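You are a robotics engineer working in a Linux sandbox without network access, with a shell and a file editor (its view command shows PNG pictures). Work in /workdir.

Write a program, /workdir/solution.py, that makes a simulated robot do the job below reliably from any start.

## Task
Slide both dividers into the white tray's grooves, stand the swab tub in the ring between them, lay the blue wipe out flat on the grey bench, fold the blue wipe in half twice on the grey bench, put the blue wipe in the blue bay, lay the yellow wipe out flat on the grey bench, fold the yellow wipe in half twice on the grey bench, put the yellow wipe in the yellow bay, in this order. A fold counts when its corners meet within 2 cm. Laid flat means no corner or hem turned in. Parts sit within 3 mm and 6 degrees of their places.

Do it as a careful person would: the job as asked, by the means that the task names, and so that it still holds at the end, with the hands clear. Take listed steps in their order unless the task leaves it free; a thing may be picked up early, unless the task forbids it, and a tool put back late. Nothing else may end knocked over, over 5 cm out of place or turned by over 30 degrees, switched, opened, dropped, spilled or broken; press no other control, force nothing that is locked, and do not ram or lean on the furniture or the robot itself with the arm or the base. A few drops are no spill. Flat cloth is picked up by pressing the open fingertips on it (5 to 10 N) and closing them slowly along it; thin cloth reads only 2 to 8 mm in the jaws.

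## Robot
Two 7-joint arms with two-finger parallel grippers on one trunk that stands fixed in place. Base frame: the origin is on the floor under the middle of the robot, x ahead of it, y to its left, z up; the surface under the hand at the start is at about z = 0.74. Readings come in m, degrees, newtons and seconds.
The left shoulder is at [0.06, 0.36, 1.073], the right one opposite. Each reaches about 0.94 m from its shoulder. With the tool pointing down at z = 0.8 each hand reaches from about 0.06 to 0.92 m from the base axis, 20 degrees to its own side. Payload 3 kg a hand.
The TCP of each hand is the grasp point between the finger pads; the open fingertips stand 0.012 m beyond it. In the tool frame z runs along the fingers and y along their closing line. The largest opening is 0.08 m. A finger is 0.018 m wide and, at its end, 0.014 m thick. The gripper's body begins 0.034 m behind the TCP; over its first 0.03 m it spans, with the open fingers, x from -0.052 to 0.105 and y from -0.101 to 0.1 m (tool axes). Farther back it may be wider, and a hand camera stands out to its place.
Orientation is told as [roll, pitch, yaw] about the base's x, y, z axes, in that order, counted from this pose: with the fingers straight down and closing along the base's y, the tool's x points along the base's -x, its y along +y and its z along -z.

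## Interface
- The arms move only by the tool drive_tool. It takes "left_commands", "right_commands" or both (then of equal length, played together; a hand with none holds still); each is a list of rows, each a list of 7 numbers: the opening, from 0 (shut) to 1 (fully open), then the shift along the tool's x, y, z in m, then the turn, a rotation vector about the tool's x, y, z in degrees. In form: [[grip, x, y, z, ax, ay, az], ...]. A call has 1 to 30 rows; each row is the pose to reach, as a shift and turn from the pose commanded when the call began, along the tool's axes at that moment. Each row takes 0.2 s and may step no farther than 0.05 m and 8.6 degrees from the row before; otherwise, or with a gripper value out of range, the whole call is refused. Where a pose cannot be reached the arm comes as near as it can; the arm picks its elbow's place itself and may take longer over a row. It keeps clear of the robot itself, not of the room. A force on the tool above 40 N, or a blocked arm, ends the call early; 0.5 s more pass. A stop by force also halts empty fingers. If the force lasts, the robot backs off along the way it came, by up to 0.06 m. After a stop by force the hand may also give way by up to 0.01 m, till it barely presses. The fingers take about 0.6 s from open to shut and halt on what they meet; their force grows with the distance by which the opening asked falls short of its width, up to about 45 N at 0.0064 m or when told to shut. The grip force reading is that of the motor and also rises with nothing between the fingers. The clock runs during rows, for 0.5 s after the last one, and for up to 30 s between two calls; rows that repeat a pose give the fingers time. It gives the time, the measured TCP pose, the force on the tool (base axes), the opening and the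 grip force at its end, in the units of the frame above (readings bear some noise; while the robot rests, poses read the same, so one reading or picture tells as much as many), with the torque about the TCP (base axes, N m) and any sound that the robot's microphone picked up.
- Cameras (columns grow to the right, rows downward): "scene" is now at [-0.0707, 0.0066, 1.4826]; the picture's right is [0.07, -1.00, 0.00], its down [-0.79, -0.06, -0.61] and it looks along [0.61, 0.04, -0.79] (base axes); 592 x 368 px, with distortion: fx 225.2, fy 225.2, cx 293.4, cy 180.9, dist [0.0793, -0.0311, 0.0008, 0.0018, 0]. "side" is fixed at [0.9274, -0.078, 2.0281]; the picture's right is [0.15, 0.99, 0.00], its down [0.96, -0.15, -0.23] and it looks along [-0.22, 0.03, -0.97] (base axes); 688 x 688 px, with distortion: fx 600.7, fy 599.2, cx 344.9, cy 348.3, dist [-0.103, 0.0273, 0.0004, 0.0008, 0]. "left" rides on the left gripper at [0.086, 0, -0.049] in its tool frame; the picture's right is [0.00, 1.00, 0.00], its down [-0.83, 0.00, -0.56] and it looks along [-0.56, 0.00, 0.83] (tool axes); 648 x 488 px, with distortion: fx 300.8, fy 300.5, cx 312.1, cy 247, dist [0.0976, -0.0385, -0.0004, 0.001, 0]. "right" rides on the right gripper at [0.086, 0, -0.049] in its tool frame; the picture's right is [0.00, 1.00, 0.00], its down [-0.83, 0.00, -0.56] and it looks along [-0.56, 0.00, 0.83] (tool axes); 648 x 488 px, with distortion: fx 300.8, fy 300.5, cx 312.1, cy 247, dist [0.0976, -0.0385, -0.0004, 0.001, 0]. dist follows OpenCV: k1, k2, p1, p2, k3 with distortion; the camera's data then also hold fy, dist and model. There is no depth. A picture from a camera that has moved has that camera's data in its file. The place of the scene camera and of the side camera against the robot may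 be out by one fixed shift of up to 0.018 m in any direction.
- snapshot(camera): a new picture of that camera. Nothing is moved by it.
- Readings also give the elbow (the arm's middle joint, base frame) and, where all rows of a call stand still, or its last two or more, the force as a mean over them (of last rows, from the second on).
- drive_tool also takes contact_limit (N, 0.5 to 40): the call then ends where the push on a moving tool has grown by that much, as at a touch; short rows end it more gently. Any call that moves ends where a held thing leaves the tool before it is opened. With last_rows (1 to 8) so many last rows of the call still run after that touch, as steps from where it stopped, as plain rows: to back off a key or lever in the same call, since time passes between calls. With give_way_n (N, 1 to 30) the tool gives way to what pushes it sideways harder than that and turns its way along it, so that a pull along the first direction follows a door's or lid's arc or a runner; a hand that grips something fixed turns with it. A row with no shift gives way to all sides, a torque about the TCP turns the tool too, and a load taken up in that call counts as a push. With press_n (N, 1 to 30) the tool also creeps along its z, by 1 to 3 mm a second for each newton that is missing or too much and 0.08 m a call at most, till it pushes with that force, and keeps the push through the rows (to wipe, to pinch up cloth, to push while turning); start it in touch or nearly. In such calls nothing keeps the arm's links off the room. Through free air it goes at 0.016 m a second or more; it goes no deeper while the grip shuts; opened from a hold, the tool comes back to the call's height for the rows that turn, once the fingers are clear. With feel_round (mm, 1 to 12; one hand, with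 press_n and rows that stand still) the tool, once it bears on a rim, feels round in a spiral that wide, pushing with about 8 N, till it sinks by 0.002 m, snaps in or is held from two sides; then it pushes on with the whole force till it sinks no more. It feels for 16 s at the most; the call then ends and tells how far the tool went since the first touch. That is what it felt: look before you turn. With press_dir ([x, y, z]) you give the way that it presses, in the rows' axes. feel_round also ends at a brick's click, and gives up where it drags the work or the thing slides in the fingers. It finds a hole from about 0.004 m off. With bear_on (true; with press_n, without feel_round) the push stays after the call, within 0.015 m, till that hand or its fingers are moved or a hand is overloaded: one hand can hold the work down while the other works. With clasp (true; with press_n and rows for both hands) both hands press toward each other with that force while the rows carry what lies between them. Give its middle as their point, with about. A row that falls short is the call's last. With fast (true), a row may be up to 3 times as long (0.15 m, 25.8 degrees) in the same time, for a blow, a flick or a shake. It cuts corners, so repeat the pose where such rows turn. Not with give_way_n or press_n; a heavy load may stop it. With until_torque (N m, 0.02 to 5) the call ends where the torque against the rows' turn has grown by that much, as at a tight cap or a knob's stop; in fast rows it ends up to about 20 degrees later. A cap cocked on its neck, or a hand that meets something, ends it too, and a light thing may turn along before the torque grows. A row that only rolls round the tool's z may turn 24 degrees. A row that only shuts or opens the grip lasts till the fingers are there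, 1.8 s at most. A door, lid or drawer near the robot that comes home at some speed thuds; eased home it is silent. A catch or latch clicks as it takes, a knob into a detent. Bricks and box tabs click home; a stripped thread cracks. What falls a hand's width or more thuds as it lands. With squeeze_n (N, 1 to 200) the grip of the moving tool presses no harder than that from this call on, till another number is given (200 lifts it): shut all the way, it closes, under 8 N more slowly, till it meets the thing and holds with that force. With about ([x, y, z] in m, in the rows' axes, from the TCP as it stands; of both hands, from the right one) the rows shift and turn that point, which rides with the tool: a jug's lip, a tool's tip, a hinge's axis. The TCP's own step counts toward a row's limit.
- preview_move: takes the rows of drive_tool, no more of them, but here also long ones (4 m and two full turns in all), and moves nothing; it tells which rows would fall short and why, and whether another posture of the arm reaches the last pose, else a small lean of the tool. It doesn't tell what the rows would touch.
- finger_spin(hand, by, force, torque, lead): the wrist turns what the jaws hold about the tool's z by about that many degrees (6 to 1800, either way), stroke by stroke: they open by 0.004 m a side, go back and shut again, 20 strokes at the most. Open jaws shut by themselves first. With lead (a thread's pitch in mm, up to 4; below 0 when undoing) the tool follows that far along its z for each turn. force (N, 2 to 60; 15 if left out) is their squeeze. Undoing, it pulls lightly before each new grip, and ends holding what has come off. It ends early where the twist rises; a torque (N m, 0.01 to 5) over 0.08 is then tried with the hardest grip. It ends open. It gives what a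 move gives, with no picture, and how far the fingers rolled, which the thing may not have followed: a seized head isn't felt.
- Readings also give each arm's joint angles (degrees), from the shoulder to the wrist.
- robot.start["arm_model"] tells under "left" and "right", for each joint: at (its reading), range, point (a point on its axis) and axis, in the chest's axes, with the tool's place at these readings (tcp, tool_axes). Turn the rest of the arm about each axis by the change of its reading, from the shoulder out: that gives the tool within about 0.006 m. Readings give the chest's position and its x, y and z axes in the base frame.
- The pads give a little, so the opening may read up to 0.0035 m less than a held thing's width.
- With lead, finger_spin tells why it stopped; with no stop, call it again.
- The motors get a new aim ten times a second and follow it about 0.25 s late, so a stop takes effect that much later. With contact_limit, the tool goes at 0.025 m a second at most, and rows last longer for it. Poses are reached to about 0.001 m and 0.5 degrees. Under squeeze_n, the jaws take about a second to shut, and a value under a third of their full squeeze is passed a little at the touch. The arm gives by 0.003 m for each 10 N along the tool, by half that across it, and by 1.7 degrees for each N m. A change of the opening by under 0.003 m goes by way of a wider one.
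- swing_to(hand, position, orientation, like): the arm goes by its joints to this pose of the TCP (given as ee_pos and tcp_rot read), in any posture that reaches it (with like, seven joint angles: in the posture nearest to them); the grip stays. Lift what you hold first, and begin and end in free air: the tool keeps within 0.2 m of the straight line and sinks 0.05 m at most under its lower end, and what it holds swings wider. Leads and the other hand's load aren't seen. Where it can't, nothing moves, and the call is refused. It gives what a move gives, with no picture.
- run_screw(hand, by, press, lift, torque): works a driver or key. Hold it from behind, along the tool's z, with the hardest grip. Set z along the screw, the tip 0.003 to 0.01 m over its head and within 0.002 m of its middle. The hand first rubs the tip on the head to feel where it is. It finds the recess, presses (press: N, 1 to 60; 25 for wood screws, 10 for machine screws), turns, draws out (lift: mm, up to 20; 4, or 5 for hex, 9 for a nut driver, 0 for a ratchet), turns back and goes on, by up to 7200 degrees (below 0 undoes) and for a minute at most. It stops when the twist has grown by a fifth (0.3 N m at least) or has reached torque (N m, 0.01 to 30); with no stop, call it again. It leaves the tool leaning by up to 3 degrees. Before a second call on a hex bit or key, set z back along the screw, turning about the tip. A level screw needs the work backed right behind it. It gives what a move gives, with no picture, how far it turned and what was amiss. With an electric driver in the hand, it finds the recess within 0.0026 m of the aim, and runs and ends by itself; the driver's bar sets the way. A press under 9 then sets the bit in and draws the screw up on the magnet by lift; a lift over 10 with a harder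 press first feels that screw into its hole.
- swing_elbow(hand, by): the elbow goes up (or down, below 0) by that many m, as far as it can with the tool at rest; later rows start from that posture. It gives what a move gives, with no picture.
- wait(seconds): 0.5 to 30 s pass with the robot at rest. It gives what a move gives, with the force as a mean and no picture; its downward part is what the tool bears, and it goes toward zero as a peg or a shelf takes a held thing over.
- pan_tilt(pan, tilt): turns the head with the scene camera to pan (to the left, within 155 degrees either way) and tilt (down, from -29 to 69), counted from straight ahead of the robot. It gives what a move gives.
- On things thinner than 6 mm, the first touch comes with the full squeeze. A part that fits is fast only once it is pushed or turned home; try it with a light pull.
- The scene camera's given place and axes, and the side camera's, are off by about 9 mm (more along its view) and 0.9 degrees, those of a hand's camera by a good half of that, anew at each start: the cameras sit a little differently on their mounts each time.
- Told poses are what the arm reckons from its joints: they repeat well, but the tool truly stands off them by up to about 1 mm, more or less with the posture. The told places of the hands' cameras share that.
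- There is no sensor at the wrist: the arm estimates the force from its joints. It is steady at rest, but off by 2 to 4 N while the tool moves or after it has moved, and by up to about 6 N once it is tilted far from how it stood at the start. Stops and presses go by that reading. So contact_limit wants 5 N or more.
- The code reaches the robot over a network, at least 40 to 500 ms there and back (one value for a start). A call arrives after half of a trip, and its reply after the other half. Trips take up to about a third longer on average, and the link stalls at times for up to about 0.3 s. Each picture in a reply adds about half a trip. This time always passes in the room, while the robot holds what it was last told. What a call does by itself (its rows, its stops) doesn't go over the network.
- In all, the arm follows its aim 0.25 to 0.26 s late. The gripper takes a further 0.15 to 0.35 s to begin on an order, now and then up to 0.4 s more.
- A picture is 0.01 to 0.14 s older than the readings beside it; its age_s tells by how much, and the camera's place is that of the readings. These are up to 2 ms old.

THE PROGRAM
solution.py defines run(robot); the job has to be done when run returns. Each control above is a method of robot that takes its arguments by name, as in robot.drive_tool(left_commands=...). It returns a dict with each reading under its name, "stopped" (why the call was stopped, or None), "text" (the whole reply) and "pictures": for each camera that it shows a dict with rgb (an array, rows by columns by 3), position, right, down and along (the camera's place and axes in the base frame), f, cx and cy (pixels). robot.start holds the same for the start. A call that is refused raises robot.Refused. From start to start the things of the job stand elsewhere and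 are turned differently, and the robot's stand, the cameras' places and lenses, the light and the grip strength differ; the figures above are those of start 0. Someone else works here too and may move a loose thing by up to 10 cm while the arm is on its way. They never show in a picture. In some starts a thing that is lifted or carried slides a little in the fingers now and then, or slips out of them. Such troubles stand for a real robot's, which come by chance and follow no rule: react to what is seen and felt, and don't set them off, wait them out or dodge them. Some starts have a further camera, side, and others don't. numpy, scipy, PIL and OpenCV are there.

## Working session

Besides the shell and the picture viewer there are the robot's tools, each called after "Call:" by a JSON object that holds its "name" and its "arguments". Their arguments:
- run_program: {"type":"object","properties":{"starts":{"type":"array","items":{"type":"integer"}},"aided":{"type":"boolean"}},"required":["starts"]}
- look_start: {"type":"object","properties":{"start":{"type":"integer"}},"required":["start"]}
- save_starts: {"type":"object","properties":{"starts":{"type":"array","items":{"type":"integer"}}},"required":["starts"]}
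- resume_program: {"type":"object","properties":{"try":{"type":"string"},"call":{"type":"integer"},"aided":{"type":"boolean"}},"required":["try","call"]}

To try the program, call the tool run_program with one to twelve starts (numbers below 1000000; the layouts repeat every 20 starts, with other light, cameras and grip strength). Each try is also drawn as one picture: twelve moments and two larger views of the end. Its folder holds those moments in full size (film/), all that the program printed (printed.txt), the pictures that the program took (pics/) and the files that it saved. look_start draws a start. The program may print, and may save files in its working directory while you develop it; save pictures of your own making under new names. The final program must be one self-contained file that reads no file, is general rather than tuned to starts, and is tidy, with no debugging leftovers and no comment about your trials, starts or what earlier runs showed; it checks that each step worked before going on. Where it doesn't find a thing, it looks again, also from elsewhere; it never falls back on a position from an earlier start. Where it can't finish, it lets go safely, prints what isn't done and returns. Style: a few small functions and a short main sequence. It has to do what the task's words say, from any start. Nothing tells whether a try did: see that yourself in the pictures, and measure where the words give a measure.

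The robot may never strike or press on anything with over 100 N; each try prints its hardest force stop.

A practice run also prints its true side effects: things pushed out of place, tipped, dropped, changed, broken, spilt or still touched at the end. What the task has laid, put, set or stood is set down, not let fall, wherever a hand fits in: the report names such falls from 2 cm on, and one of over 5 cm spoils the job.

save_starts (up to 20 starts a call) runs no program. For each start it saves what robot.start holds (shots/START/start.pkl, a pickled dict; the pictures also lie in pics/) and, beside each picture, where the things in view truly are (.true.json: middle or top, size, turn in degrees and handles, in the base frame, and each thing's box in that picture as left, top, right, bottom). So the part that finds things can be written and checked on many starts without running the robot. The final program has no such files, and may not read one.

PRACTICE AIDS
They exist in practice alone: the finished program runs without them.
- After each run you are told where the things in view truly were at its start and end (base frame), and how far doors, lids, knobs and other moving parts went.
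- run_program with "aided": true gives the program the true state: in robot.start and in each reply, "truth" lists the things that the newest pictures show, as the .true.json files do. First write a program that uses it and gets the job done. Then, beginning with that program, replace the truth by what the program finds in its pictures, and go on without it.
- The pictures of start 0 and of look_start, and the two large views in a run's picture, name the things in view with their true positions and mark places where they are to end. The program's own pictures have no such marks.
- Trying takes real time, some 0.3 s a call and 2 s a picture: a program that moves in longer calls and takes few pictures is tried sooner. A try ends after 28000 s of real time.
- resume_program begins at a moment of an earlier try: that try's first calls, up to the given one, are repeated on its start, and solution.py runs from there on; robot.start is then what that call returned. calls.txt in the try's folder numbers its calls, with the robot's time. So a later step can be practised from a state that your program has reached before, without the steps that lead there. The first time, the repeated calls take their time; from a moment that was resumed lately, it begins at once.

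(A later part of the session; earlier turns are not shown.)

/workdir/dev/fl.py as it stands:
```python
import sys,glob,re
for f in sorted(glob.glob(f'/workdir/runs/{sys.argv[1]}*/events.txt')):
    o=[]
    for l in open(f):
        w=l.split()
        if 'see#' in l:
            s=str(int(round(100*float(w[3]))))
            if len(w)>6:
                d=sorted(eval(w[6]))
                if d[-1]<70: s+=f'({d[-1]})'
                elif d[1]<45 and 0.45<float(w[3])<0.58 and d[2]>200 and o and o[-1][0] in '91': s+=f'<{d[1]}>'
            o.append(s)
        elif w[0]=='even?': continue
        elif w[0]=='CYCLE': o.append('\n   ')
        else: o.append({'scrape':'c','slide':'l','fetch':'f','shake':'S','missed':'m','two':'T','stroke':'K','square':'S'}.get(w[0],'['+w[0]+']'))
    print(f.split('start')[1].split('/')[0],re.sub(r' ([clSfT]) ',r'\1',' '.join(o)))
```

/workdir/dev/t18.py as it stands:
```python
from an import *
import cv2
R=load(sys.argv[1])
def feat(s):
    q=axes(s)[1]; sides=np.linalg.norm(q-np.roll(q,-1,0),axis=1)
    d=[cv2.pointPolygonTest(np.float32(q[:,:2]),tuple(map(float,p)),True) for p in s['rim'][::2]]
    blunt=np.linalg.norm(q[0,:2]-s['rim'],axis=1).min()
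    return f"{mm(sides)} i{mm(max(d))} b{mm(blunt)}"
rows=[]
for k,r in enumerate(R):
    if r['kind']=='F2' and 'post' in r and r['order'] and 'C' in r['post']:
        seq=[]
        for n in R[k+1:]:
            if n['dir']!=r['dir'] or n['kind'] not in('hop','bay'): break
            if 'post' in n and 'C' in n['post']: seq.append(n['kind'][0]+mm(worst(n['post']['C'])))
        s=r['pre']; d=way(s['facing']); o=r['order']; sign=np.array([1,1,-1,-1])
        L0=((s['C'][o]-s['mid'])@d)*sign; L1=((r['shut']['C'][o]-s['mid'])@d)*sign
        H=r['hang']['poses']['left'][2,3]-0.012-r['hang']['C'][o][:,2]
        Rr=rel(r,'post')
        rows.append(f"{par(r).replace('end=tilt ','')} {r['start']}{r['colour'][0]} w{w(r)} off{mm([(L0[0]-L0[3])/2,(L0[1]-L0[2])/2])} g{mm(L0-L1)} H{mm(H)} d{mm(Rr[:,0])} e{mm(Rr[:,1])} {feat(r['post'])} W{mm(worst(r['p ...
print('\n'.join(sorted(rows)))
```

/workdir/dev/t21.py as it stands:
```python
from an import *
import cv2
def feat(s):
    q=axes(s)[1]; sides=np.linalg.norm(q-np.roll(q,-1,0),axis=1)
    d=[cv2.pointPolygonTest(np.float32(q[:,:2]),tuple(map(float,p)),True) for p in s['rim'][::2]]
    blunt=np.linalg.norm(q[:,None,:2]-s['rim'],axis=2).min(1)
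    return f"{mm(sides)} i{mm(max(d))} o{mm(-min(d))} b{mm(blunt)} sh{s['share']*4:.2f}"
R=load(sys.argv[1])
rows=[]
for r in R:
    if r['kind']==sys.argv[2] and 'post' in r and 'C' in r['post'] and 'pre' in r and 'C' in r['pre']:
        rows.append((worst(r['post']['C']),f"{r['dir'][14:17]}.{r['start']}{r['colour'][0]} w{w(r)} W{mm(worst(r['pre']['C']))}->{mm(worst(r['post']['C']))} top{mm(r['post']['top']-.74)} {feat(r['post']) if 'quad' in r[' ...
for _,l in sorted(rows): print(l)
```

Call:
{"name": "run_program", "arguments": {"starts": [160,161,162,163,164,165,166,167,168,169,170,171], "aided": true}}

```text
start 160: the program ran to its end; ended at 1299 s after 576 calls; force stops 0; side effects: none; picture: runs/061_start160/film.png
truly, at the start (base frame, m): red divider middle [0.792, -0.352, 0.774], turned -83.0 degrees; red divider middle [0.836, -0.346, 0.774], turned -83.0 degrees; swab tub middle [0.794, -0.056, 0.785], turned -125.0 degrees; blue wipe middle [0.674, 0.419, 0.758], its own corners [[0.61, 0.477, 0.741], [0.615, 0.39, 0.741], [0.664, 0.314, 0.741], [0.759, 0.481, 0.745]], 32% lying open; grey bench top [0.62, 0.052, 0.74], turned -90.0 degrees; blue bay top [0.64, -0.187, 0.744], turned 180.0 degrees; yellow wipe middle [0.702, 0.123, 0.755], its own corners [[0.743, 0.062, 0.741], [0.78, 0.173, 0.764], [0.65, 0.233, 0.741], [0.632, 0.016, 0.745]], 43% lying open; yellow bay top [0.64, -0.409, 0.744], turned 180.0 degrees; white tray middle [0.64, -0.298, 0.762], turned 180.0 degrees; black slotted rest middle [0.814, -0.349, 0.75], turned -83.0 degrees
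truly, at the end (base frame, m): red divider middle [0.64, -0.328, 0.772], turned 180.0 degrees; red divider middle [0.64, -0.27, 0.772], turned 180.0 degrees; swab tub middle [0.64, -0.298, 0.789], turned 122.0 degrees; blue wipe middle [0.375, 0.029, 0.749], its own corners [[0.3, -0.061, 0.741], [0.347, 0.027, 0.747], [0.356, 0.103, 0.756], [0.491, 0.029, 0.741]], 43% lying open; grey bench top [0.62, 0.052, 0.74], turned -90.0 degrees; blue bay top [0.64, -0.188, 0.744], turned 180.0 degrees; yellow wipe middle [0.702, 0.123, 0.755], its own corners [[0.743, 0.062, 0.741], [0.78, 0.173, 0.764], [0.65, 0.233, 0.741], [0.632, 0.016, 0.745]], 43% lying open; yellow bay top [0.64, -0.41, 0.744], turned 180.0 degrees; white tray middle [0.64, -0.299, 0.762], turned 180.0 degrees
^^^^^^^^^^^^^^^^^^^^^^^^^^^^^^^^^
  File "solution.py", line 729, in carry
    raise Failed("an arm is blocked")
<run_path>.Failed: an arm is blocked

real 2255 elbows [0.5722, -0.397]

start 161: the program ran to its end; ended at 1236 s after 587 calls; force stops 1, the hardest at 40 N; side effects: none; picture: runs/061_start161/film.png
truly, at the start (base frame, m): red divider middle [0.843, -0.231, 0.774], turned -113.0 degrees; red divider middle [0.883, -0.248, 0.774], turned -113.0 degrees; swab tub middle [0.779, -0.055, 0.785], turned -73.0 degrees; blue wipe middle [0.677, 0.401, 0.758], its own corners [[0.597, 0.415, 0.741], [0.633, 0.354, 0.741], [0.696, 0.306, 0.741], [0.733, 0.494, 0.746]], 33% lying open; grey bench top [0.62, 0.052, 0.74], turned -90.0 degrees; blue bay top [0.64, -0.187, 0.744], turned 180.0 degrees; yellow wipe middle [0.753, 0.086, 0.755], its own corners [[0.783, 0.037, 0.743], [0.818, 0.166, 0.741], [0.717, 0.175, 0.741], [0.715, -0.03, 0.746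]], 39% lying open; yellow bay top [0.64, -0.409, 0.744], turned 180.0 degrees; white tray middle [0.64, -0.298, 0.762], turned 180.0 degrees
truly, at the end (base frame, m): red divider middle [0.641, -0.325, 0.772], turned 180.0 degrees; red divider middle [0.641, -0.267, 0.772], turned 180.0 degrees; swab tub middle [0.64, -0.296, 0.789], turned 172.0 degrees; blue wipe middle [0.642, -0.178, 0.75], its own corners [[0.703, -0.122, 0.747], [0.705, -0.127, 0.755], [0.702, -0.12, 0.75], [0.701, -0.121, 0.748]], 25% lying open; grey bench top [0.62, 0.052, 0.74], turned -90.0 degrees; blue bay top [0.641, -0.185, 0.744], turned 180.0 degrees; yellow wipe middle [0.414, -0.027, 0.746], its own corners [[0.46, -0.115, 0.741], [0.427, -0.015, 0.745], [0.342, 0.06, 0.749], [0.502, 0.092, 0.741]], 62% lying open; yellow bay top [0.64, -0.407, 0.744], turned 180.0 degrees; white tray middle [0.641, -0.296, 0.762], turned 180.0 degrees; black slotted rest middle [0.864, -0.24, 0.75], turned -112.0 degrees
done at 605.4
                                                                                           ^^^^^^^^^^^^^^^^^^^^^^^^^^^
<run_path>.Failed: out of time

real 2344 elbows [0.4418, -0.36]

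start 162: the program ran to its end; ended at 1119 s after 584 calls; force stops 2, the hardest at 45 N; side effects: none; picture: runs/061_start162/film.png
truly, at the start (base frame, m): red divider middle [0.787, -0.265, 0.774], turned -75.0 degrees; red divider middle [0.83, -0.254, 0.774], turned -75.0 degrees; swab tub middle [0.857, -0.039, 0.785], turned -138.0 degrees; blue wipe middle [0.616, 0.391, 0.757], its own corners [[0.575, 0.424, 0.741], [0.547, 0.365, 0.759], [0.615, 0.264, 0.741], [0.724, 0.431, 0.746]], 37% lying open; grey bench top [0.62, 0.052, 0.74], turned -90.0 degrees; blue bay top [0.64, -0.187, 0.744], turned 180.0 degrees; yellow wipe middle [0.771, 0.077, 0.754], its own corners [[0.806, 0.043, 0.742], [0.837, 0.151, 0.751], [0.709, 0.172, 0.741], [0.714, -0.045, 0.744]], 46% lying open; yellow bay top [0.64, -0.409, 0.744], turned 180.0 degrees; white tray middle [0.64, -0.298, 0.762], turned 180.0 degrees; black slotted rest middle [0.809, -0.259, 0.75], turned -75.0 degrees
truly, at the end (base frame, m): red divider middle [0.643, -0.328, 0.772], turned -180.0 degrees; red divider middle [0.642, -0.27, 0.772], turned -180.0 degrees; swab tub middle [0.643, -0.299, 0.789], turned 110.0 degrees; blue wipe middle [0.652, -0.184, 0.749], its own corners [[0.71, -0.133, 0.758], [0.7, -0.118, 0.757], [0.698, -0.117, 0.748], [0.718, -0.13, 0.745]], 27% lying open; grey bench top [0.62, 0.052, 0.74], turned -90.0 degrees; blue bay top [0.642, -0.188, 0.744], turned -180.0 degrees; yellow wipe middle [0.647, -0.415, 0.749], its own corners [[0.703, -0.477, 0.745], [0.7, -0.467, 0.748], [0.712, -0.464, 0.745], [0.702, -0.468, 0.756]], 27% lying open; yellow bay top [0.643, -0.41, 0.744], turned -180.0 degrees; white tray middle [0.642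, -0.299, 0.762], turned -180.0 degrees; black slotted rest middle [0.808, -0.259, 0.75], turned -75.0 degrees
done at 1118.5
real 2032 elbows [0.4762, -0.3581]

start 163: the program ran to its end; ended at 1431 s after 754 calls; force stops 5, the hardest at 45 N; side effects: none; picture: runs/061_start163/film.png
truly, at the start (base frame, m): red divider middle [0.795, -0.312, 0.774], turned -96.0 degrees; red divider middle [0.838, -0.316, 0.774], turned -96.0 degrees; swab tub middle [0.788, -0.166, 0.785], turned 70.0 degrees; blue wipe middle [0.693, 0.393, 0.76], its own corners [[0.632, 0.452, 0.741], [0.615, 0.366, 0.741], [0.679, 0.309, 0.741], [0.775, 0.453, 0.745]], 32% lying open; grey bench top [0.62, 0.052, 0.74], turned -90.0 degrees; blue bay top [0.64, -0.187, 0.744], turned 180.0 degrees; yellow wipe middle [0.723, 0.1, 0.756], its own corners [[0.755, 0.063, 0.741], [0.803, 0.145, 0.779], [0.685, 0.211, 0.741], [0.63, 0.009, 0.743]], 42% lying open; yellow bay top [0.64, -0.409, 0.744], turned 180.0 degrees; white tray middle [0.64, -0.298, 0.762], turned 180.0 degrees; black slotted rest middle [0.816, -0.314, 0.75], turned -96.0 degrees
truly, at the end (base frame, m): red divider middle [0.641, -0.327, 0.772], turned -180.0 degrees; red divider middle [0.64, -0.269, 0.772], turned 180.0 degrees; swab tub middle [0.64, -0.297, 0.789], turned -34.0 degrees; blue wipe middle [0.644, -0.185, 0.75], its own corners [[0.71, -0.137, 0.747], [0.708, -0.137, 0.754], [0.707, -0.131, 0.749], [0.709, -0.135, 0.748]], 26% lying open; grey bench top [0.62, 0.052, 0.74], turned -90.0 degrees; blue bay top [0.64, -0.187, 0.744], turned 180.0 degrees; yellow wipe middle [0.647, -0.413, 0.751], its own corners [[0.703, -0.474, 0.749], [0.691, -0.46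, 0.748], [0.712, -0.466, 0.75], [0.698, -0.471, 0.752]], 25% lying open; yellow bay top [0.64, -0.409, 0.744], turned 180.0 degrees; white tray middle [0.64, -0.298, 0.762], turned 180.0 degrees; black slotted rest middle [0.816, -0.314, 0.75], turned -96.0 degrees
done at 642.2
real 2534 elbows [0.4411, -0.3661]

start 164: the program ran to its end; ended at 1050 s after 701 calls; force stops 0; side effects: none; picture: runs/061_start164/film.png
truly, at the start (base frame, m): red divider middle [0.839, -0.273, 0.774], turned -86.0 degrees; red divider middle [0.883, -0.27, 0.774], turned -86.0 degrees; swab tub middle [0.773, -0.015, 0.785], turned -66.0 degrees; blue wipe middle [0.641, 0.398, 0.76], its own corners [[0.567, 0.417, 0.742], [0.586, 0.33, 0.741], [0.659, 0.294, 0.741], [0.713, 0.483, 0.745]], 36% lying open; grey bench top [0.62, 0.052, 0.74], turned -90.0 degrees; blue bay top [0.64, -0.187, 0.744], turned 180.0 degrees; yellow wipe middle [0.701, 0.117, 0.753], its own corners [[0.721, 0.088, 0.747], [0.755, 0.193, 0.742], [0.653, 0.213, 0.741], [0.648, -0.001, 0.743]], 42% lying open; yellow bay top [0.64, -0.409, 0.744], turned 180.0 degrees; white tray middle [0.64, -0.298, 0.762], turned 180.0 degrees; black slotted rest middle [0.861, -0.272, 0.75], turned -86.0 degrees
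truly, at the end (base frame, m): red divider middle [0.64, -0.328, 0.772], turned -180.0 degrees; red divider middle [0.64, -0.27, 0.772], turned -180.0 degrees; swab tub middle [0.64, -0.298, 0.789], turned 178.0 degrees; blue wipe middle [0.443, -0.026, 0.753], its own corners [[0.427, -0.079, 0.742], [0.411, 0.039, 0.741], [0.439, -0.018, 0.749], [0.421, -0.03, 0.752]], 27% lying open; grey bench top [0.62, 0.052, 0.74], turned -90.0 degrees; blue bay top [0.639, -0.188, 0.744], turned -180.0 degrees; yellow wipe middle [0.701, 0.117, 0.753], its own corners [[0.721, 0.088, 0.747], [0.755, 0.193, 0.742], [0.653, 0.213, 0.741], [0.648, -0.001, 0.743]], 42% lying open; yellow bay top [0.64, -0.41, 0.744], turned -180.0 degrees; white tray middle [0.64, -0.299, 0.762], turned -180.0 degrees; black slotted rest middle [0.861, -0.272, 0.75], turned -86.0 degrees
le "solution.py", line 983, in lay_flat
    raise Failed(f"the {colour} wipe would not lie flat")
<run_path>.Failed: the blue wipe would not lie flat

real 1596 elbows [0.436, -0.4302]

start 165: the program ran to its end; ended at 1188 s after 606 calls; force stops 4, the hardest at 40 N; side effects: none; picture: runs/061_start165/film.png
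truly, at the start (base frame, m): red divider middle [0.778, -0.306, 0.774], turned -83.0 degrees; red divider middle [0.821, -0.3, 0.774], turned -83.0 degrees; swab tub middle [0.869, -0.039, 0.785], turned -48.0 degrees; blue wipe middle [0.634, 0.424, 0.758], its own corners [[0.59, 0.472, 0.741], [0.557, 0.397, 0.741], [0.609, 0.329, 0.741], [0.739, 0.453, 0.745]], 35% lying open; grey bench top [0.62, 0.052, 0.74], turned -90.0 degrees; blue bay top [0.64, -0.187, 0.744], turned 180.0 degrees; yellow wipe middle [0.716, 0.098, 0.755], its own corners [[0.749, 0.073, 0.745], [0.762, 0.186, 0.769], [0.677, 0.193, 0.741], [0.667, -0.021, 0.743]], 40% lying open; yellow bay top [0.64, -0.409, 0.744], turned 180.0 degrees; white tray middle [0.64, -0.298, 0.762], turned 180.0 degrees; black slotted rest middle [0.799, -0.303, 0.75], turned -83.0 degrees
truly, at the end (base frame, m): red divider middle [0.641, -0.327, 0.772], turned 180.0 degrees; red divider middle [0.641, -0.269, 0.772], turned -180.0 degrees; swab tub middle [0.642, -0.298, 0.789], turned -159.0 degrees; blue wipe middle [0.649, -0.189, 0.749], its own corners [[0.708, -0.135, 0.758], [0.716, -0.142, 0.745], [0.711, -0.134, 0.751], [0.708, -0.134, 0.753]], 26% lying open; grey bench top [0.62, 0.052, 0.74], turned -90.0 degrees; blue bay top [0.641, -0.187, 0.744], turned 180.0 degrees; yellow wipe middle [0.64, -0.415, 0.748], its own corners [[0.687, -0.477, 0.752], [0.703, -0.469, 0.749], [0.694, -0.479, 0.747], [0.694, -0.48, 0.745]], 26% lying open; yellow bay top [0.641, -0.409, 0.744], turned 180.0 degrees; white tray middle [0.641, -0.298, 0.762], turned 180.0 degrees; black slotted rest middle [0.799, -0.303, 0.75], turned -83.0 degrees
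done at 1188.1
real 2087 elbows [0.4339, -0.3631]

start 166: the program ran to its end; ended at 1302 s after 648 calls; force stops 2, the hardest at 40 N; side effects: none; picture: runs/061_start166/film.png
truly, at the start (base frame, m): red divider middle [0.793, -0.316, 0.774], turned -111.0 degrees; red divider middle [0.834, -0.333, 0.774], turned -111.0 degrees; swab tub middle [0.868, -0.104, 0.785], turned -23.0 degrees; blue wipe middle [0.686, 0.41, 0.756], its own corners [[0.636, 0.464, 0.741], [0.609, 0.399, 0.741], [0.679, 0.289, 0.742], [0.781, 0.454, 0.745]], 35% lying open; grey bench top [0.62, 0.052, 0.74], turned -90.0 degrees; blue bay top [0.64, -0.187, 0.744], turned 180.0 degrees; yellow wipe middle [0.79, 0.093, 0.756], its own corners [[0.83, 0.067, 0.741], [0.836, 0.187, 0.741], [0.764, 0.175, 0.745], [0.741, -0.019, 0.745]], 37% lying open; yellow bay top [0.64, -0.409, 0.744], turned 180.0 degrees; white tray middle [0.64, -0.298, 0.762], turned 180.0 degrees; black slotted rest middle [0.813, -0.325, 0.75], turned -111.0 degrees
truly, at the end (base frame, m): red divider middle [0.641, -0.323, 0.772], turned 180.0 degrees; red divider middle [0.641, -0.264, 0.773], turned 180.0 degrees; swab tub middle [0.641, -0.291, 0.793], turned -135.0 degrees; blue wipe middle [0.655, -0.187, 0.748], its own corners [[0.711, -0.124, 0.752], [0.717, -0.13, 0.745], [0.711, -0.132, 0.76], [0.712, -0.129, 0.755]], 26% lying open; grey bench top [0.62, 0.052, 0.74], turned -90.0 degrees; blue bay top [0.641, -0.183, 0.744], turned 180.0 degrees; yellow wipe middle [0.463, -0.004, 0.746], its own corners [[0.406, 0.048, 0.748], [0.411, 0.064, 0.748], [0.409, 0.064, 0.744], [0.422, 0.056, 0.749]], 26% lying open; yellow bay top [0.641, -0.405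, 0.744], turned 180.0 degrees; white tray middle [0.641, -0.294, 0.762], turned 180.0 degrees; black slotted rest middle [0.813, -0.324, 0.75], turned -111.0 degrees
done at 635.0
                                                                                           ^^^^^^^^^^^^^^^^^^^^^^^^^^^
<run_path>.Failed: out of time

real 2370 elbows [0.4462, -0.3509]

start 167: the program ran to its end; ended at 1340 s after 683 calls; force stops 1, the hardest at 42 N; side effects: none; picture: runs/061_start167/film.png
truly, at the start (base frame, m): red divider middle [0.805, -0.308, 0.774], turned -111.0 degrees; red divider middle [0.846, -0.324, 0.774], turned -111.0 degrees; swab tub middle [0.833, -0.005, 0.785], turned -55.0 degrees; blue wipe middle [0.664, 0.406, 0.757], its own corners [[0.613, 0.418, 0.741], [0.618, 0.336, 0.745], [0.721, 0.307, 0.744], [0.718, 0.497, 0.746]], 37% lying open; grey bench top [0.62, 0.052, 0.74], turned -90.0 degrees; blue bay top [0.64, -0.187, 0.744], turned 180.0 degrees; yellow wipe middle [0.735, 0.11, 0.755], its own corners [[0.754, 0.07, 0.741], [0.819, 0.146, 0.769], [0.664, 0.217, 0.741], [0.672, 0.008, 0.744]], 40% lying open; yellow bay top [0.64, -0.409, 0.744], turned 180.0 degrees; white tray middle [0.64, -0.298, 0.762], turned 180.0 degrees; black slotted rest middle [0.826, -0.316, 0.75], turned -111.0 degrees
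truly, at the end (base frame, m): red divider middle [0.641, -0.324, 0.772], turned 180.0 degrees; red divider middle [0.641, -0.267, 0.772], turned 180.0 degrees; swab tub middle [0.641, -0.295, 0.789], turned -171.0 degrees; blue wipe middle [0.646, -0.178, 0.749], its own corners [[0.708, -0.123, 0.746], [0.706, -0.124, 0.752], [0.705, -0.119, 0.748], [0.706, -0.12, 0.747]], 25% lying open; grey bench top [0.62, 0.052, 0.74], turned -90.0 degrees; blue bay top [0.641, -0.184, 0.744], turned 180.0 degrees; yellow wipe middle [0.355, 0.012, 0.744], its own corners [[0.298, 0.134, 0.751], [0.298, 0.133, 0.741], [0.3, -0.113, 0.746], [0.298, -0.105, 0.744]], 50% lying open; yellow bay top [0.641, -0.406, 0.744], turned 180.0 degrees; white tray middle [0.641, -0.295, 0.762], turned 180.0 degrees; black slotted rest middle [0.826, -0.316, 0.75], turned -111.0 degrees
done at 700.5
                                                                                           ^^^^^^^^^^^^^^^^^^^^^^^^^^^
<run_path>.Failed: out of time

real 2317 elbows [0.436, -0.365]

start 168: the program ran to its end; ended at 1070 s after 499 calls; force stops 5, the hardest at 44 N; side effects: none; picture: runs/061_start168/film.png
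truly, at the start (base frame, m): red divider middle [0.791, -0.253, 0.774], turned -87.0 degrees; red divider middle [0.835, -0.251, 0.774], turned -87.0 degrees; swab tub middle [0.765, 0.014, 0.785], turned -134.0 degrees; blue wipe middle [0.636, 0.381, 0.758], its own corners [[0.57, 0.433, 0.741], [0.545, 0.347, 0.741], [0.638, 0.279, 0.741], [0.719, 0.454, 0.745]], 35% lying open; grey bench top [0.62, 0.052, 0.74], turned -90.0 degrees; blue bay top [0.64, -0.187, 0.744], turned 180.0 degrees; yellow wipe middle [0.729, 0.118, 0.755], its own corners [[0.767, 0.065, 0.741], [0.823, 0.164, 0.753], [0.689, 0.229, 0.741], [0.659, 0.021, 0.742]], 41% lying open; yellow bay top [0.64, -0.409, 0.744], turned 180.0 degrees; white tray middle [0.64, -0.298, 0.762], turned 180.0 degrees; black slotted rest middle [0.813, -0.252, 0.75], turned -87.0 degrees
truly, at the end (base frame, m): red divider middle [0.641, -0.326, 0.772], turned 180.0 degrees; red divider middle [0.64, -0.268, 0.772], turned 180.0 degrees; swab tub middle [0.64, -0.297, 0.789], turned 103.0 degrees; blue wipe middle [0.646, -0.178, 0.749], its own corners [[0.716, -0.132, 0.749], [0.725, -0.146, 0.745], [0.715, -0.142, 0.753], [0.714, -0.136, 0.751]], 27% lying open; grey bench top [0.62, 0.052, 0.74], turned -90.0 degrees; blue bay top [0.64, -0.186, 0.744], turned 180.0 degrees; yellow wipe middle [0.643, -0.416, 0.749], its own corners [[0.686, -0.487, 0.751], [0.686, -0.483, 0.756], [0.68, -0.483, 0.757], [0.684, -0.487, 0.748]], 26% lying open; yellow bay top [0.64, -0.408, 0.744], turned 180.0 degrees; white tray middle [0.64, -0.297, 0.762], turned 180.0 degrees; black slotted rest middle [0.814, -0.252, 0.75], turned -87.0 degrees
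done at 662.8
real 1918 elbows [0.4352, -0.361]

start 169: the program ran to its end; ended at 1257 s after 529 calls; force stops 2, the hardest at 42 N; side effects: none; picture: runs/061_start169/film.png
truly, at the start (base frame, m): red divider middle [0.812, -0.229, 0.774], turned -108.0 degrees; red divider middle [0.854, -0.242, 0.774], turned -108.0 degrees; swab tub middle [0.752, -0.049, 0.785], turned 128.0 degrees; blue wipe middle [0.724, 0.392, 0.759], its own corners [[0.656, 0.408, 0.741], [0.681, 0.325, 0.741], [0.761, 0.298, 0.741], [0.769, 0.486, 0.745]], 33% lying open; grey bench top [0.62, 0.052, 0.74], turned -90.0 degrees; blue bay top [0.64, -0.187, 0.744], turned 180.0 degrees; yellow wipe middle [0.74, 0.113, 0.754], its own corners [[0.76, 0.07, 0.744], [0.802, 0.183, 0.76], [0.705, 0.212, 0.741], [0.695, 0.004, 0.747]], 38% lying open; yellow bay top [0.64, -0.409, 0.744], turned 180.0 degrees; white tray middle [0.64, -0.298, 0.762], turned 180.0 degrees; black slotted rest middle [0.833, -0.235, 0.75], turned -108.0 degrees
truly, at the end (base frame, m): red divider middle [0.641, -0.324, 0.772], turned -180.0 degrees; red divider middle [0.641, -0.267, 0.772], turned 180.0 degrees; swab tub middle [0.64, -0.296, 0.789], turned 10.0 degrees; blue wipe middle [0.652, -0.193, 0.749], its own corners [[0.704, -0.124, 0.751], [0.712, -0.133, 0.745], [0.71, -0.141, 0.761], [0.712, -0.139, 0.747]], 26% lying open; grey bench top [0.62, 0.052, 0.74], turned -90.0 degrees; blue bay top [0.641, -0.184, 0.744], turned 180.0 degrees; yellow wipe middle [0.651, -0.403, 0.748], its own corners [[0.696, -0.465, 0.755], [0.69, -0.476, 0.748], [0.702, -0.471, 0.746], [0.702, -0.466, 0.752]], 27% lying open; yellow bay top [0.641, -0.406, 0.744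], turned 180.0 degrees; white tray middle [0.641, -0.295, 0.762], turned 180.0 degrees; black slotted rest middle [0.833, -0.235, 0.75], turned -108.0 degrees
done at 866.4
real 2217 elbows [0.433, -0.3671]

start 170: the program ran to its end; ended at 1284 s after 647 calls; force stops 2, the hardest at 45 N; side effects: none; picture: runs/061_start170/film.png
truly, at the start (base frame, m): red divider middle [0.776, -0.251, 0.774], turned -88.0 degrees; red divider middle [0.82, -0.25, 0.774], turned -88.0 degrees; swab tub middle [0.774, -0.023, 0.785], turned 123.0 degrees; blue wipe middle [0.681, 0.397, 0.758], its own corners [[0.608, 0.453, 0.741], [0.593, 0.371, 0.741], [0.675, 0.287, 0.741], [0.768, 0.452, 0.746]], 33% lying open; grey bench top [0.62, 0.052, 0.74], turned -90.0 degrees; blue bay top [0.64, -0.187, 0.744], turned 180.0 degrees; yellow wipe middle [0.824, 0.113, 0.756], its own corners [[0.857, 0.059, 0.743], [0.905, 0.146, 0.777], [0.749, 0.212, 0.741], [0.776, 0.01, 0.745]], 39% lying open; yellow bay top [0.64, -0.409, 0.744], turned 180.0 degrees; white tray middle [0.64, -0.298, 0.762], turned 180.0 degrees; black slotted rest middle [0.798, -0.25, 0.75], turned -88.0 degrees
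truly, at the end (base frame, m): red divider middle [0.64, -0.323, 0.772], turned 180.0 degrees; red divider middle [0.64, -0.266, 0.772], turned 180.0 degrees; swab tub middle [0.64, -0.295, 0.789], turned 10.0 degrees; blue wipe middle [0.639, -0.181, 0.748], its own corners [[0.706, -0.14, 0.752], [0.708, -0.14, 0.749], [0.705, -0.125, 0.75], [0.709, -0.136, 0.745]], 27% lying open; grey bench top [0.62, 0.052, 0.74], turned -90.0 degrees; blue bay top [0.64, -0.183, 0.744], turned 180.0 degrees; yellow wipe middle [0.388, 0.013, 0.743], its own corners [[0.266, 0.132, 0.747], [0.274, -0.108, 0.741], [0.513, -0.105, 0.744], [0.497, 0.136, 0.745]], 95% lying open; yellow bay top [0.64, -0.405, 0.744], turned 180.0 degrees; white tray middle [0.64, -0.294, 0.762], turned 180.0 degrees; black slotted rest middle [0.798, -0.25, 0.75], turned -88.0 degrees
done at 641.7
                                                                                           ^^^^^^^^^^^^^^^^^^^^^^^^^^^
<run_path>.Failed: out of time

real 2320 elbows [0.4459, -0.3642]

start 171: the program ran to its end; ended at 815 s after 429 calls; force stops 0; side effects: none; picture: runs/061_start171/film.png
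truly, at the start (base frame, m): red divider middle [0.777, -0.239, 0.774], turned -99.0 degrees; red divider middle [0.82, -0.246, 0.774], turned -99.0 degrees; swab tub middle [0.68, -0.018, 0.785], turned -155.0 degrees; blue wipe middle [0.658, 0.434, 0.758], its own corners [[0.607, 0.449, 0.741], [0.624, 0.37, 0.752], [0.66, 0.337, 0.741], [0.749, 0.492, 0.748]], 31% lying open; grey bench top [0.62, 0.052, 0.74], turned -90.0 degrees; blue bay top [0.64, -0.187, 0.744], turned 180.0 degrees; yellow wipe middle [0.818, 0.145, 0.757], its own corners [[0.858, 0.11, 0.741], [0.862, 0.23, 0.762], [0.766, 0.224, 0.743], [0.803, 0.032, 0.747]], 34% lying open; yellow bay top [0.64, -0.409, 0.744], turned 180.0 degrees; white tray middle [0.64, -0.298, 0.762], turned 180.0 degrees; black slotted rest middle [0.799, -0.243, 0.75], turned -99.0 degrees
truly, at the end (base frame, m): red divider middle [0.641, -0.327, 0.772], turned 180.0 degrees; red divider middle [0.64, -0.269, 0.772], turned 180.0 degrees; swab tub middle [0.64, -0.297, 0.789], turned 86.0 degrees; blue wipe middle [0.646, -0.182, 0.748], its own corners [[0.707, -0.13, 0.756], [0.715, -0.137, 0.745], [0.708, -0.124, 0.749], [0.706, -0.125, 0.751]], 26% lying open; grey bench top [0.62, 0.052, 0.74], turned -90.0 degrees; blue bay top [0.64, -0.187, 0.744], turned 180.0 degrees; yellow wipe middle [0.648, -0.405, 0.748], its own corners [[0.699, -0.469, 0.753], [0.703, -0.467, 0.75], [0.703, -0.466, 0.749], [0.702, -0.468, 0.745]], 26% lying open; yellow bay top [0.64, -0.409, 0.744], turned 180.0 degrees; white tray middle [0.64, -0.298, 0.762], turned 180.0 degrees; black slotted rest middle [0.798, -0.242, 0.75], turned -100.0 degrees
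done at 815.4
real 1511 elbows [0.422, -0.3611]
```

```bash
cd /workdir/dev; python3 fl.py 061; python3 t18.py 061 | sed -E 's/op=63 force=6 rise=4 //' | cut -c1-190; python3 t21.py 061 bay; python3 t21.py 061 hop
```

```text
160 
    30f42c45T61c97c98S100 51<7>l51 29(38) [BAD3] 28(38)T31T30T26T26T34c40T44T39T46c54c72c96c97c96 K 98S98S98 50<18>l50 28(36) [BAD3] 27(36)T30T37c44c43
161 
    33f67c96c99S102 52<5>l52 27(9) 27(9) 
    39f80c86c101S101 51<7>l51 26(12) 26(12) [back] 
    22(15)T32(68)c32(69)T32T36T35T26T29T55c76c80c98S99 51<11>l51 28(33) [BAD3] 28(33) T
162 
    37f49c57c84c97c99 50<5>l50 m 50 26(8) 26(8) 
    46f99l98S100 51<5>l51 26(18) 25(17) 25(17) [back] 24(21) mT25(31)T25(25)T37c43T41T42T54c70c97 49<6>l50 26(21) 26(19) 26(19)
163 
    32f65c96c98S101 51<3>l51 26(7) 26(7) 
    43f84c90c100S100 51<3>l51 27(21) 26(18) 26(14) 26(14) [back] 
    23(19)T26(51)T27T27T27T32T47c50T52T50T60c64T63c98c98c97S99c99S99c97S99 50<14>l50 27(28) 26(23) 26(23)
164 
    35f52c56 mT56 mT57T39T34T28 mT30T41c65c79c92c95c98c95 K 25T20T12c13c15c17c20T11c13c15c18T12c13c14c16c17T3(67)c9(67)c11(67)c12(67)c13(67)c15(67)T7c7c15T8c9c11c13c14
165 
    35f41c61c82c89c90c91c96S99 51<8>l51 27(21) 24(24) 24(23) 24(22) [BAD3] 24(22) mT25(35)T38c41T41T60c73c96 50<11>l50 27(21) 25(17) 25(17) 
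    40f79c95c99S100 50<4>l50 27(25) 26(20) 26(17) 26(17)
166 
    36f38c74c100S101 52<4>l51 27(17) 26(16) 26(16) 
    39f79c87c100S101 51<6>l51 25(11) 25(11) [back] 
    20(19)T33c34T29T36T31T40c75c77T82c96c96S97 50<9>l50 27(35) 26(27) 26(18) 26(18) [BAD3]
167 
    37f38c46c55c64c69c74c92c100S101 51<5>l51 27(21) 26(8) 26(8) 
    41f80c87c101S101 51<8>l51 26(14) 26(14) [back] 
    20(28)T37c42T33T54c84c90c88c96l95c97S99S100 50<15>l51 27(41) [BAD3] 27(41)T56c87c98c98 K 100S100
168 
    36f65c100S101 51<5>l51 27(18) 26(16) 26(16) 
    42f82c87c101S101 51<7>l51 26(12) 26(12) [back] 
    24T24T24T36c73c98S98 49<5>l49 26(14) 26(14)
169 
    32f32c33T50c74c92c97c97S98S99 50<19>l50 27(23) 26(20) 26(20) 
    39f78c90c99S99 50<8>l51 25(12) 25(12) [back] 
    17(13)T49c81c97 50<6>l50 27(18) 26(17) 26(17)
170 
    33f42c55c72c98 51<4>l51 27(22) 27(18) 26(17) 26(17) 
    42f80c93c99 51<5>l51 26(7) 26(7) [back] 
    23(11) mT26(17)T36c53c61c62T39T53c91c97c98 50<5>l50 27(39) [BAD3] 27(39)T36c40T39T35T50c89 c
171 
    31f45c69c99S101 51<4>l51 27(41) [BAD3] 28(41)T37c38T64c88c99S100 51<6>l51 27(22) 27(22) 
    35f80c99S100 51<9>l51 [unreached] 51 26(6) 26(6)
160b w3.5,3.2 off[0,2] g[23,15,24,25] H[99,126,99,98] d[2,30,1] e[-1,-24,-4] [131,125,121,154] i18 b22 W38 
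160b w3.5,3.5 off[3,-2] g[24,23,17,23] H[94,102,114,87] d[-3,3,22] e[8,1,-17] [127,119,128,149] i17 b22 W36 
161b w4.5,3.9 off[-3,0] g[24,24,25,26] H[98,104,101,98] d[0,6,2] e[2,-1,-4] [126,125,124,127] i3 b4 W9 b10
161y w3.9,3.9 off[0,-1] g[23,24,29,32] H[97,95,97,92] d[5,1,3] e[-3,-5,2] [128,122,124,121] i2 b2 W12 b11
161y w3.9,3.9 off[0,-2] g[22,21,14,24] H[96,100,120,97] d[1,4,24] e[6,0,-18] [134,122,122,147] i19 b25 W33 
162b w4.6,4.1 off[2,0] g[24,24,24,25] H[100,103,103,99] d[2,5,6] e[5,3,1] [125,123,122,125] i2 b2 W8 b25
162y w3.9,4.8 off[-1,3] g[21,19,26,26] H[93,108,103,96] d[0,14,6] e[-7,-15,-7] [126,121,119,133] i7 b11 W21 h19 b16
162y w4.4,8.5 off[0,2] g[25,26,28,29] H[99,102,96,97] d[4,8,2] e[-14,-16,-2] [134,123,121,124] i9 b5 W18 h17 b21
163b w6.4,3.8 off[-2,0] g[24,23,25,24] H[97,102,98,96] d[1,5,-1] e[-2,-3,-2] [124,125,124,125] i2 b2 W7 b8
163y w3.5,5.2 off[-1,0] g[23,20,19,25] H[99,108,112,96] d[4,16,17] e[0,-14,-13] [124,124,123,138] i11 b14 W21 h18 h14 b15
163y w3.8,3.5 off[-3,6] g[22,21,24,25] H[94,114,87,92] d[2,21,-7] e[-15,-15,-13] [128,124,120,134] i10 b12 W28 h23 b22
165b w3.7,4.0 off[-2,3] g[22,19,23,25] H[97,115,99,97] d[-1,18,1] e[-3,-9,-2] [125,122,123,134] i7 b8 W21 h24 h23 h22
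165b w7.7,3.4 off[4,0] g[24,25,17,19] H[97,101,109,90] d[5,6,18] e[2,-1,-11] [127,120,123,132] i8 b11 W21 h17 b17
165y w3.4,3.4 off[0,0] g[22,18,26,27] H[99,116,100,98] d[3,17,1] e[1,-18,0] [126,123,124,138] i13 b17 W25 h20 h17 b18
166b w4.2,3.6 off[1,-1] g[26,25,19,22] H[100,102,112,97] d[3,3,15] e[0,-1,-8] [125,124,125,134] i8 b10 W17 h16 b16
166y w3.4,4.7 off[0,3] g[24,19,22,25] H[92,119,102,95] d[1,20,7] e[-9,-28,-3] [128,116,122,142] i14 b16 W35 h27 h18 h18
166y w4.2,3.4 off[1,1] g[26,25,22,23] H[99,99,103,98] d[1,3,3] e[-4,-8,0] [127,119,125,121] i4 b1 W11 b16
167b w4.2,3.5 off[1,2] g[25,25,26,36] H[96,102,99,88] d[11,16,13] e[-9,-13,-11] [132,124,120,127] i6 b9 W21 h8 b7
167y w3.8,3.2 off[0,1] g[24,21,24,26] H[92,105,97,96] d[-4,3,0] e[3,-6,1] [125,123,123,126] i6 b8 W14 b21
167y w4.2,3.8 off[0,3] g[23,13,21,22] H[96,124,100,99] d[0,27,2] e[-10,-31,-3] [127,121,119,147] i18 b24 W41 
168b w4.1,5.1 off[-1,-4] g[22,22,24,26] H[98,103,112,95] d[1,7,15] e[2,-3,-9] [126,124,124,135] i7 b10 W18 h16 b18
168y w4.6,4.6 off[-1,-1] g[23,23,24,24] H[96,99,101,96] d[-4,0,3] e[6,0,-2] [126,124,123,126] i3 b5 W14 b11
168y w5.1,4.1 off[-2,-2] g[22,22,25,25] H[99,102,104,100] d[1,4,4] e[1,-4,-1] [125,123,125,125] i2 b3 W12 b11
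169b w3.7,3.4 off[1,-3] g[23,21,18,25] H[97,100,114,97] d[1,1,15] e[-2,3,-7] [126,124,123,133] i8 b11 W23 h20 b21
169y w4.3,5.0 off[0,-2] g[24,23,22,24] H[99,103,112,96] d[5,10,16] e[-4,-5,-9] [124,123,123,134] i5 b8 W18 h17 b16
169y w5.0,3.4 off[1,0] g[28,26,24,24] H[95,100,104,97] d[2,3,6] e[4,-1,-2] [128,125,124,110] i4 b3 W12 b10
170b w4.1,3.4 off[1,0] g[27,27,17,20] H[99,100,114,98] d[2,2,17] e[4,3,-11] [128,122,124,137] i11 b15 W22 h18 h17 b15
170y w3.1,3.1 off[-2,2] g[22,14,22,24] H[91,121,102,99] d[-9,24,3] e[-13,-31,-1] [131,117,121,150] i20 b26 W39 
170y w5.1,3.7 off[2,0] g[26,25,22,22] H[101,102,104,99] d[4,5,5] e[1,-4,-1] [125,123,124,126] i2 b2 W7 b9
171b w4.1,3.5 off[0,-3] g[24,24,27,43] H[96,98,103,82] d[15,17,20] e[-6,-10,-7] [125,125,123,128] i2 b3 W22 b16
171b w9.3,4.1 off[-1,2] g[17,11,20,21] H[108,124,101,100] d[9,24,1] e[-18,-33,-3] [144,113,120,145] i17 b28 W41 
171y w5.2,5.2 off[1,-1] g[24,24,23,23] H[101,101,104,99] d[2,2,2] e[0,-4,-1] [124,123,124,125] i2 b2 W6 b9
061.167b w6.1 W8->7 top19 [123,125,122,122] i3 o2 b[1,4,5,2] sh1.02
061.163b w5.2 W7->8 top22 [122,126,125,120] i9 o3 b[1,8,11,4] sh1.02
061.171y w6.1 W6->9 top18 [123,132,133,119] i7 o1 b[1,1,9,2] sh1.08
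061.170y w5.8 W7->9 top16 [123,128,128,121] i4 o2 b[0,2,6,4] sh1.05
061.161b w5.3 W9->10 top23 [119,129,127,121] i8 o3 b[1,6,11,2] sh1.03
061.169y w5.0 W12->10 top27 [125,123,123,126] i5 o2 b[1,2,1,7] sh1.04
061.168y w5.4 W14->11 top20 [132,134,121,120] i11 o5 b[2,15,8,2] sh1.07
061.168y w6.5 W12->11 top19 [123,126,125,121] i4 o2 b[1,2,4,3] sh1.04
061.161y w5.6 W12->11 top24 [121,128,141,124] i13 o5 b[0,6,17,8] sh1.09
061.163y w6.7 W14->15 top30 [123,123,127,129] i5 o2 b[5,1,2,6] sh1.06
061.170b w5.1 W17->15 top19 [119,127,131,123] i6 o5 b[2,2,7,8] sh1.05
061.166y w6.7 W11->16 top26 [127,137,126,116] i9 o6 b[0,10,12,1] sh1.07
061.171b w4.6 W22->16 top17 [129,126,120,124] i4 o3 b[3,6,3,2] sh1.05
061.166b w5.3 W16->16 top19 [131,123,133,128] i6 o2 b[2,2,8,2] sh1.11
061.162y w7.4 W19->16 top28 [124,121,121,126] i6 o4 b[8,2,3,3] sh1.02
061.169y w5.3 W17->16 top18 [121,136,135,125] i14 o6 b[1,5,18,7] sh1.11
061.165b w5.9 W17->17 top20 [130,123,122,126] i4 o3 b[5,4,5,2] sh1.06
061.168b w6.7 W16->18 top21 [131,141,125,121] i15 o7 b[8,7,20,3] sh1.11
061.165y w6.2 W17->18 top20 [124,120,125,127] i7 o2 b[8,3,3,2] sh1.04
061.169b w5.6 W20->21 top23 [127,128,131,128] i7 o2 b[6,3,8,3] sh1.11
061.167y w5.1 W14->21 top20 [127,136,121,145] i6 o3 b[3,2,2,8] sh1.16
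061.162y w5.7 W17->21 top21 [127,131,132,123] i17 o8 b[7,3,22,2] sh1.09
061.163y w6.7 W23->22 top23 [117,128,124,127] i7 o2 b[5,3,9,3] sh1.03
061.162b w4.6 W8->25 top19 [132,117,127,130] i10 o4 b[11,4,2,1] sh1.07
061.167b w6.4 W21->8 top16 [125,123,123,125] i2 o1 b[2,4,3,2] sh1.04
061.163y w6.1 W18->14 top21 [123,121,123,129] i5 o1 b[6,1,2,3] sh1.04
061.168b w7.0 W18->16 top16 [125,124,125,123] i3 o4 b[5,2,3,4] sh1.04
061.166b w6.3 W17->16 top15 [124,123,125,126] i2 o5 b[1,2,3,3] sh1.05
061.170b w5.8 W18->17 top15 [122,122,127,127] i4 o6 b[5,2,2,5] sh1.05
061.165b w5.0 W21->17 top16 [121,122,125,122] i3 o7 b[0,3,2,4] sh1.02
061.162y w5.3 W18->17 top18 [127,112,124,126] i3 o7 b[4,3,3,1] sh1.01
061.169y w4.0 W18->17 top15 [123,120,122,126] i3 o3 b[4,2,2,2] sh1.02
061.165y w6.5 W20->17 top17 [123,121,125,129] i7 o3 b[8,1,3,1] sh1.04
061.166y w6.3 W27->18 top24 [130,127,123,118] i9 o6 b[0,11,1,2] sh1.04
061.170b w6.5 W22->18 top15 [124,123,126,130] i6 o4 b[6,2,2,6] sh1.06
061.166y w5.5 W18->18 top24 [129,127,123,116] i9 o3 b[1,11,1,0] sh1.03
061.163y w7.2 W21->18 top25 [123,123,122,131] i7 o2 b[7,2,2,2] sh1.05
061.162y w7.4 W21->19 top14 [126,120,119,129] i6 o2 b[9,1,3,1] sh1.03
061.165y w5.0 W25->20 top16 [123,124,124,130] i7 o3 b[8,1,3,1] sh1.06
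061.169b w5.3 W23->20 top19 [122,122,125,129] i5 o4 b[6,3,3,4] sh1.05
061.165b w5.9 W23->22 top30 [118,115,133,116] i8 o7 b[7,3,13,4] sh0.97
061.165b w5.6 W24->23 top29 [119,118,131,114] i8 o8 b[4,3,13,4] sh0.97
061.163y w6.1 W28->23 top16 [124,123,122,126] i5 o2 b[7,1,4,3] sh1.04
061.165b w4.3 W21->24 top25 [123,120,129,111] i7 o5 b[7,4,11,4] sh0.97
061.166y w5.5 W35->27 top21 [130,122,122,126] i9 o7 b[6,11,1,2] sh1.05
```

```bash
cd /workdir/dev; cat x_p4.py; cat t20.py; ls ../runs/060_start176/pics | head -80 | tr '\n' ' '; echo; ls -t x_*.py | head -20
```

```text
def script(rig, plan, rows):
    cmd = {}
    for hand, pts in plan.items():
        f, wd, z = np.transpose(pts)
        cmd[hand + "_commands"] = [row(np.interp(k / rows, f, wd), rig.pose(hand), shifted(rig.pose(hand), [0, 0.0002 * (k % 2), np.interp(k / rows, f, z)])) for k in range(1, rows + 1)]
        rig.opening[hand] = wd[-1]
    rig.state = rig.robot.drive_tool(**cmd)
def experiment(rig):
    V["limit"] = 1100
    both_calibrated(rig)
    for V["cycle"], colour in enumerate(("blue", "yellow")):
        V["colour"] = colour; ev("CYCLE")
        shape = lay_flat(rig, colour, np.array(true(colour + " wipe")[0]["centre"]))
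        for k in range(3):
            done = fold(rig, colour, shape, **dict(FIRST_FOLD, opening=0.03 + 0.004 * k))
            shape = survey(rig, colour); rec("post", shape)
            if done: break
        shape = turn_lengthwise(rig, colour, shape)
        for n, at in enumerate([0, 0.06125, -0.06125] if shape else []):
            if time.time() - T0 > 1150: return
            p = begin("P", op=pick(0.058, 0.063), force=pick(6, 18), lean=pick(2, 9), style=pick("s3", "s6", "fast", "soft", "lead"))
            inset = 0.006 if p["lean"] == 2 else 0.012
            C = np.array(true(colour + " wipe")[0]["own_corners"])
            far = C[:, 0].argsort(); facing = heading(C[far[2:]].sum(0) - C[far[:2]].sum(0))
            edge = C.mean(0) if not at else C[far[2:] if at > 0 else far[:2]].mean(0) - at * way(facing)
            pair_up(C, C.mean(0), facing + 180, 2)
            half = 0.061 - inset
            poses = abreast(edge - 0.061 * way(facing + 90), half, facing, lean=p["lean"])
            RECS[-1].update(n=n, at=at, pre=dict(C=C, mid=edge, facing=facing + 180))
            approach(rig, poses, p["op"], 0.04)
            press(rig, poses, p["force"])
            t = rig.state["clock"]
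            if p["style"] == "s3": rig.gather(HANDS, 0.0032, 0.002 + GIVE * p["force"])
            if p["style"] == "s6": rig.gather(HANDS, 0.006)
            if p["style"] == "lead":
                rig.grip(["right"], 0.03, 5); script(rig, {"left": [(0, p["op"], 0), (1, 0, 0)], "right": [(0, 0.03, 0), (0.5, 0, 0), (1, 0, 0)]}, 12)
            if p["style"] == "soft": rig.grip(HANDS, 0.0, squeeze_n=7); rig.grip(HANDS, 0.0)
            rig.grip(HANDS, 0.0, squeeze_n=200)
            RECS[-1]["shut"] = dict(widths=np.array(list(map(rig.width, poses))), t=rig.state["clock"] - t)
            trail(rig, poses, way(facing), (0, 0.012, 0), (-0.022, 0.02, 0), step=0.012)
            rec("far")
            trail(rig, poses, way(facing), (0.022, 0.02, 0), step=0.012)
            rec("near")
            trail(rig, poses, way(facing), (0, 0.012, 0), (0, -0.001, 0), step=0.012)
            if n == 2: rig.grip(HANDS, 0.04); lift_off(rig, poses, 0.05); break
            rig.grip(HANDS, OPEN, 6)
            lift_off(rig, poses, 0.03)
        carry(rig, abreast(WORK, 0.1, 0, 0.06, 9))
        if colour == "blue":
            shape = survey(rig, colour)
            drag(rig, shape.middle, -20, OPEN, ((0.42, 0.25), 0), ((0.5, 0.48), 0))
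from an import *
import collections
rows=[]
for r in load(sys.argv[1]):
    if r['kind']=='P' and 'near' in r and r['order']:
        s=r['pre']; d=way(s['facing']); o=r['order']; sign=np.array([1,1,-1,-1])
        L0=((s['C'][o]-s['mid'])@d)*sign
        L=lambda t:((r[t]['C'][o]-r[t]['poses']['left'][:3,3])@d)*sign
        g=L0-np.r_[L('near')[:2],L('far')[2:]]
        lag=1000*np.array([g[0]-g[1],g[3]-g[2]])
        rows.append((r['par'],lag,f"{mm((L0[1]-L0[2]-L0[0]+L0[3])/2)}{'*' if r['n'] else ':'}{mm(g)}w{r['shut']['widths'][0]*1000:.1f}",r['shut']['t'],1000*np.ptp(g),r['n']))
for k in rows[0][0]:
    for v in sorted(set(r[0][k] for r in rows)):
        S=[r for r in rows if r[0][k]==v]
        print(k,v,len(S),'bad %.2f'%np.mean([r[1].max()>6 for r in S]),'lag %.1f'%np.mean([r[1].max() for r in S]),'ptp %.1f'%np.mean([r[4] for r in S]),'t %.1f'%np.mean([r[3] for r in S]))
        if k==sys.argv[2]: print('   ',' '.join(r[2] for r in sorted(S,key=lambda r:r[1].max())))
000_left.json 000_left.png 000_right.json 000_right.png 000_scene.json 000_scene.png 000_side.json 000_side.png 001_scene.json 001_scene.png 003_right.json 003_right.png 006_right.json 006_right.png 008_right.json 008_right.png 011_right.json 011_right.png 013_right.json 013_right.png 017_left.json 017_left.png 019_left.json 019_left.png 022_left.json 022_left.png 023_side.json 023_side.png 026_left.json 026_left.png 037_left.json 037_left.png 047_left.json 047_left.png 049_left.json 049_left.png 060_left.json 060_left.png 063_left.json 063_left.png 074_left.json 074_left.png 076_left.json 076_left.png 078_left.json 078_left.png 079_right.json 079_right.png 088_side.json 088_side.png 091_side.json 091_side.png 101_left.json 101_left.png 111_left.json 111_left.png 112_side.json 112_side.png 123_side.json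 123_side.png 125_side.json 125_side.png 130_side.json 130_side.png 139_side.json 139_side.png 141_side.json 141_side.png 146_side.json 146_side.png 155_side.json 155_side.png 157_side.json 157_side.png 165_left.json 165_left.png 173_side.json 173_side.png 175_left.json 175_left.png 
x_all.py
x_p4.py
x_s.py
x_v.py
x_g.py
x_p3.py
x_p2.py
x_hop.py
x_h1.py
x_b6.py
x_fix.py
x_t.py
x_trial.py
x_r.py
x_b5.py
x_b4.py
x_b3.py
x_b2.py
x_b1.py
x_cyc.py
```

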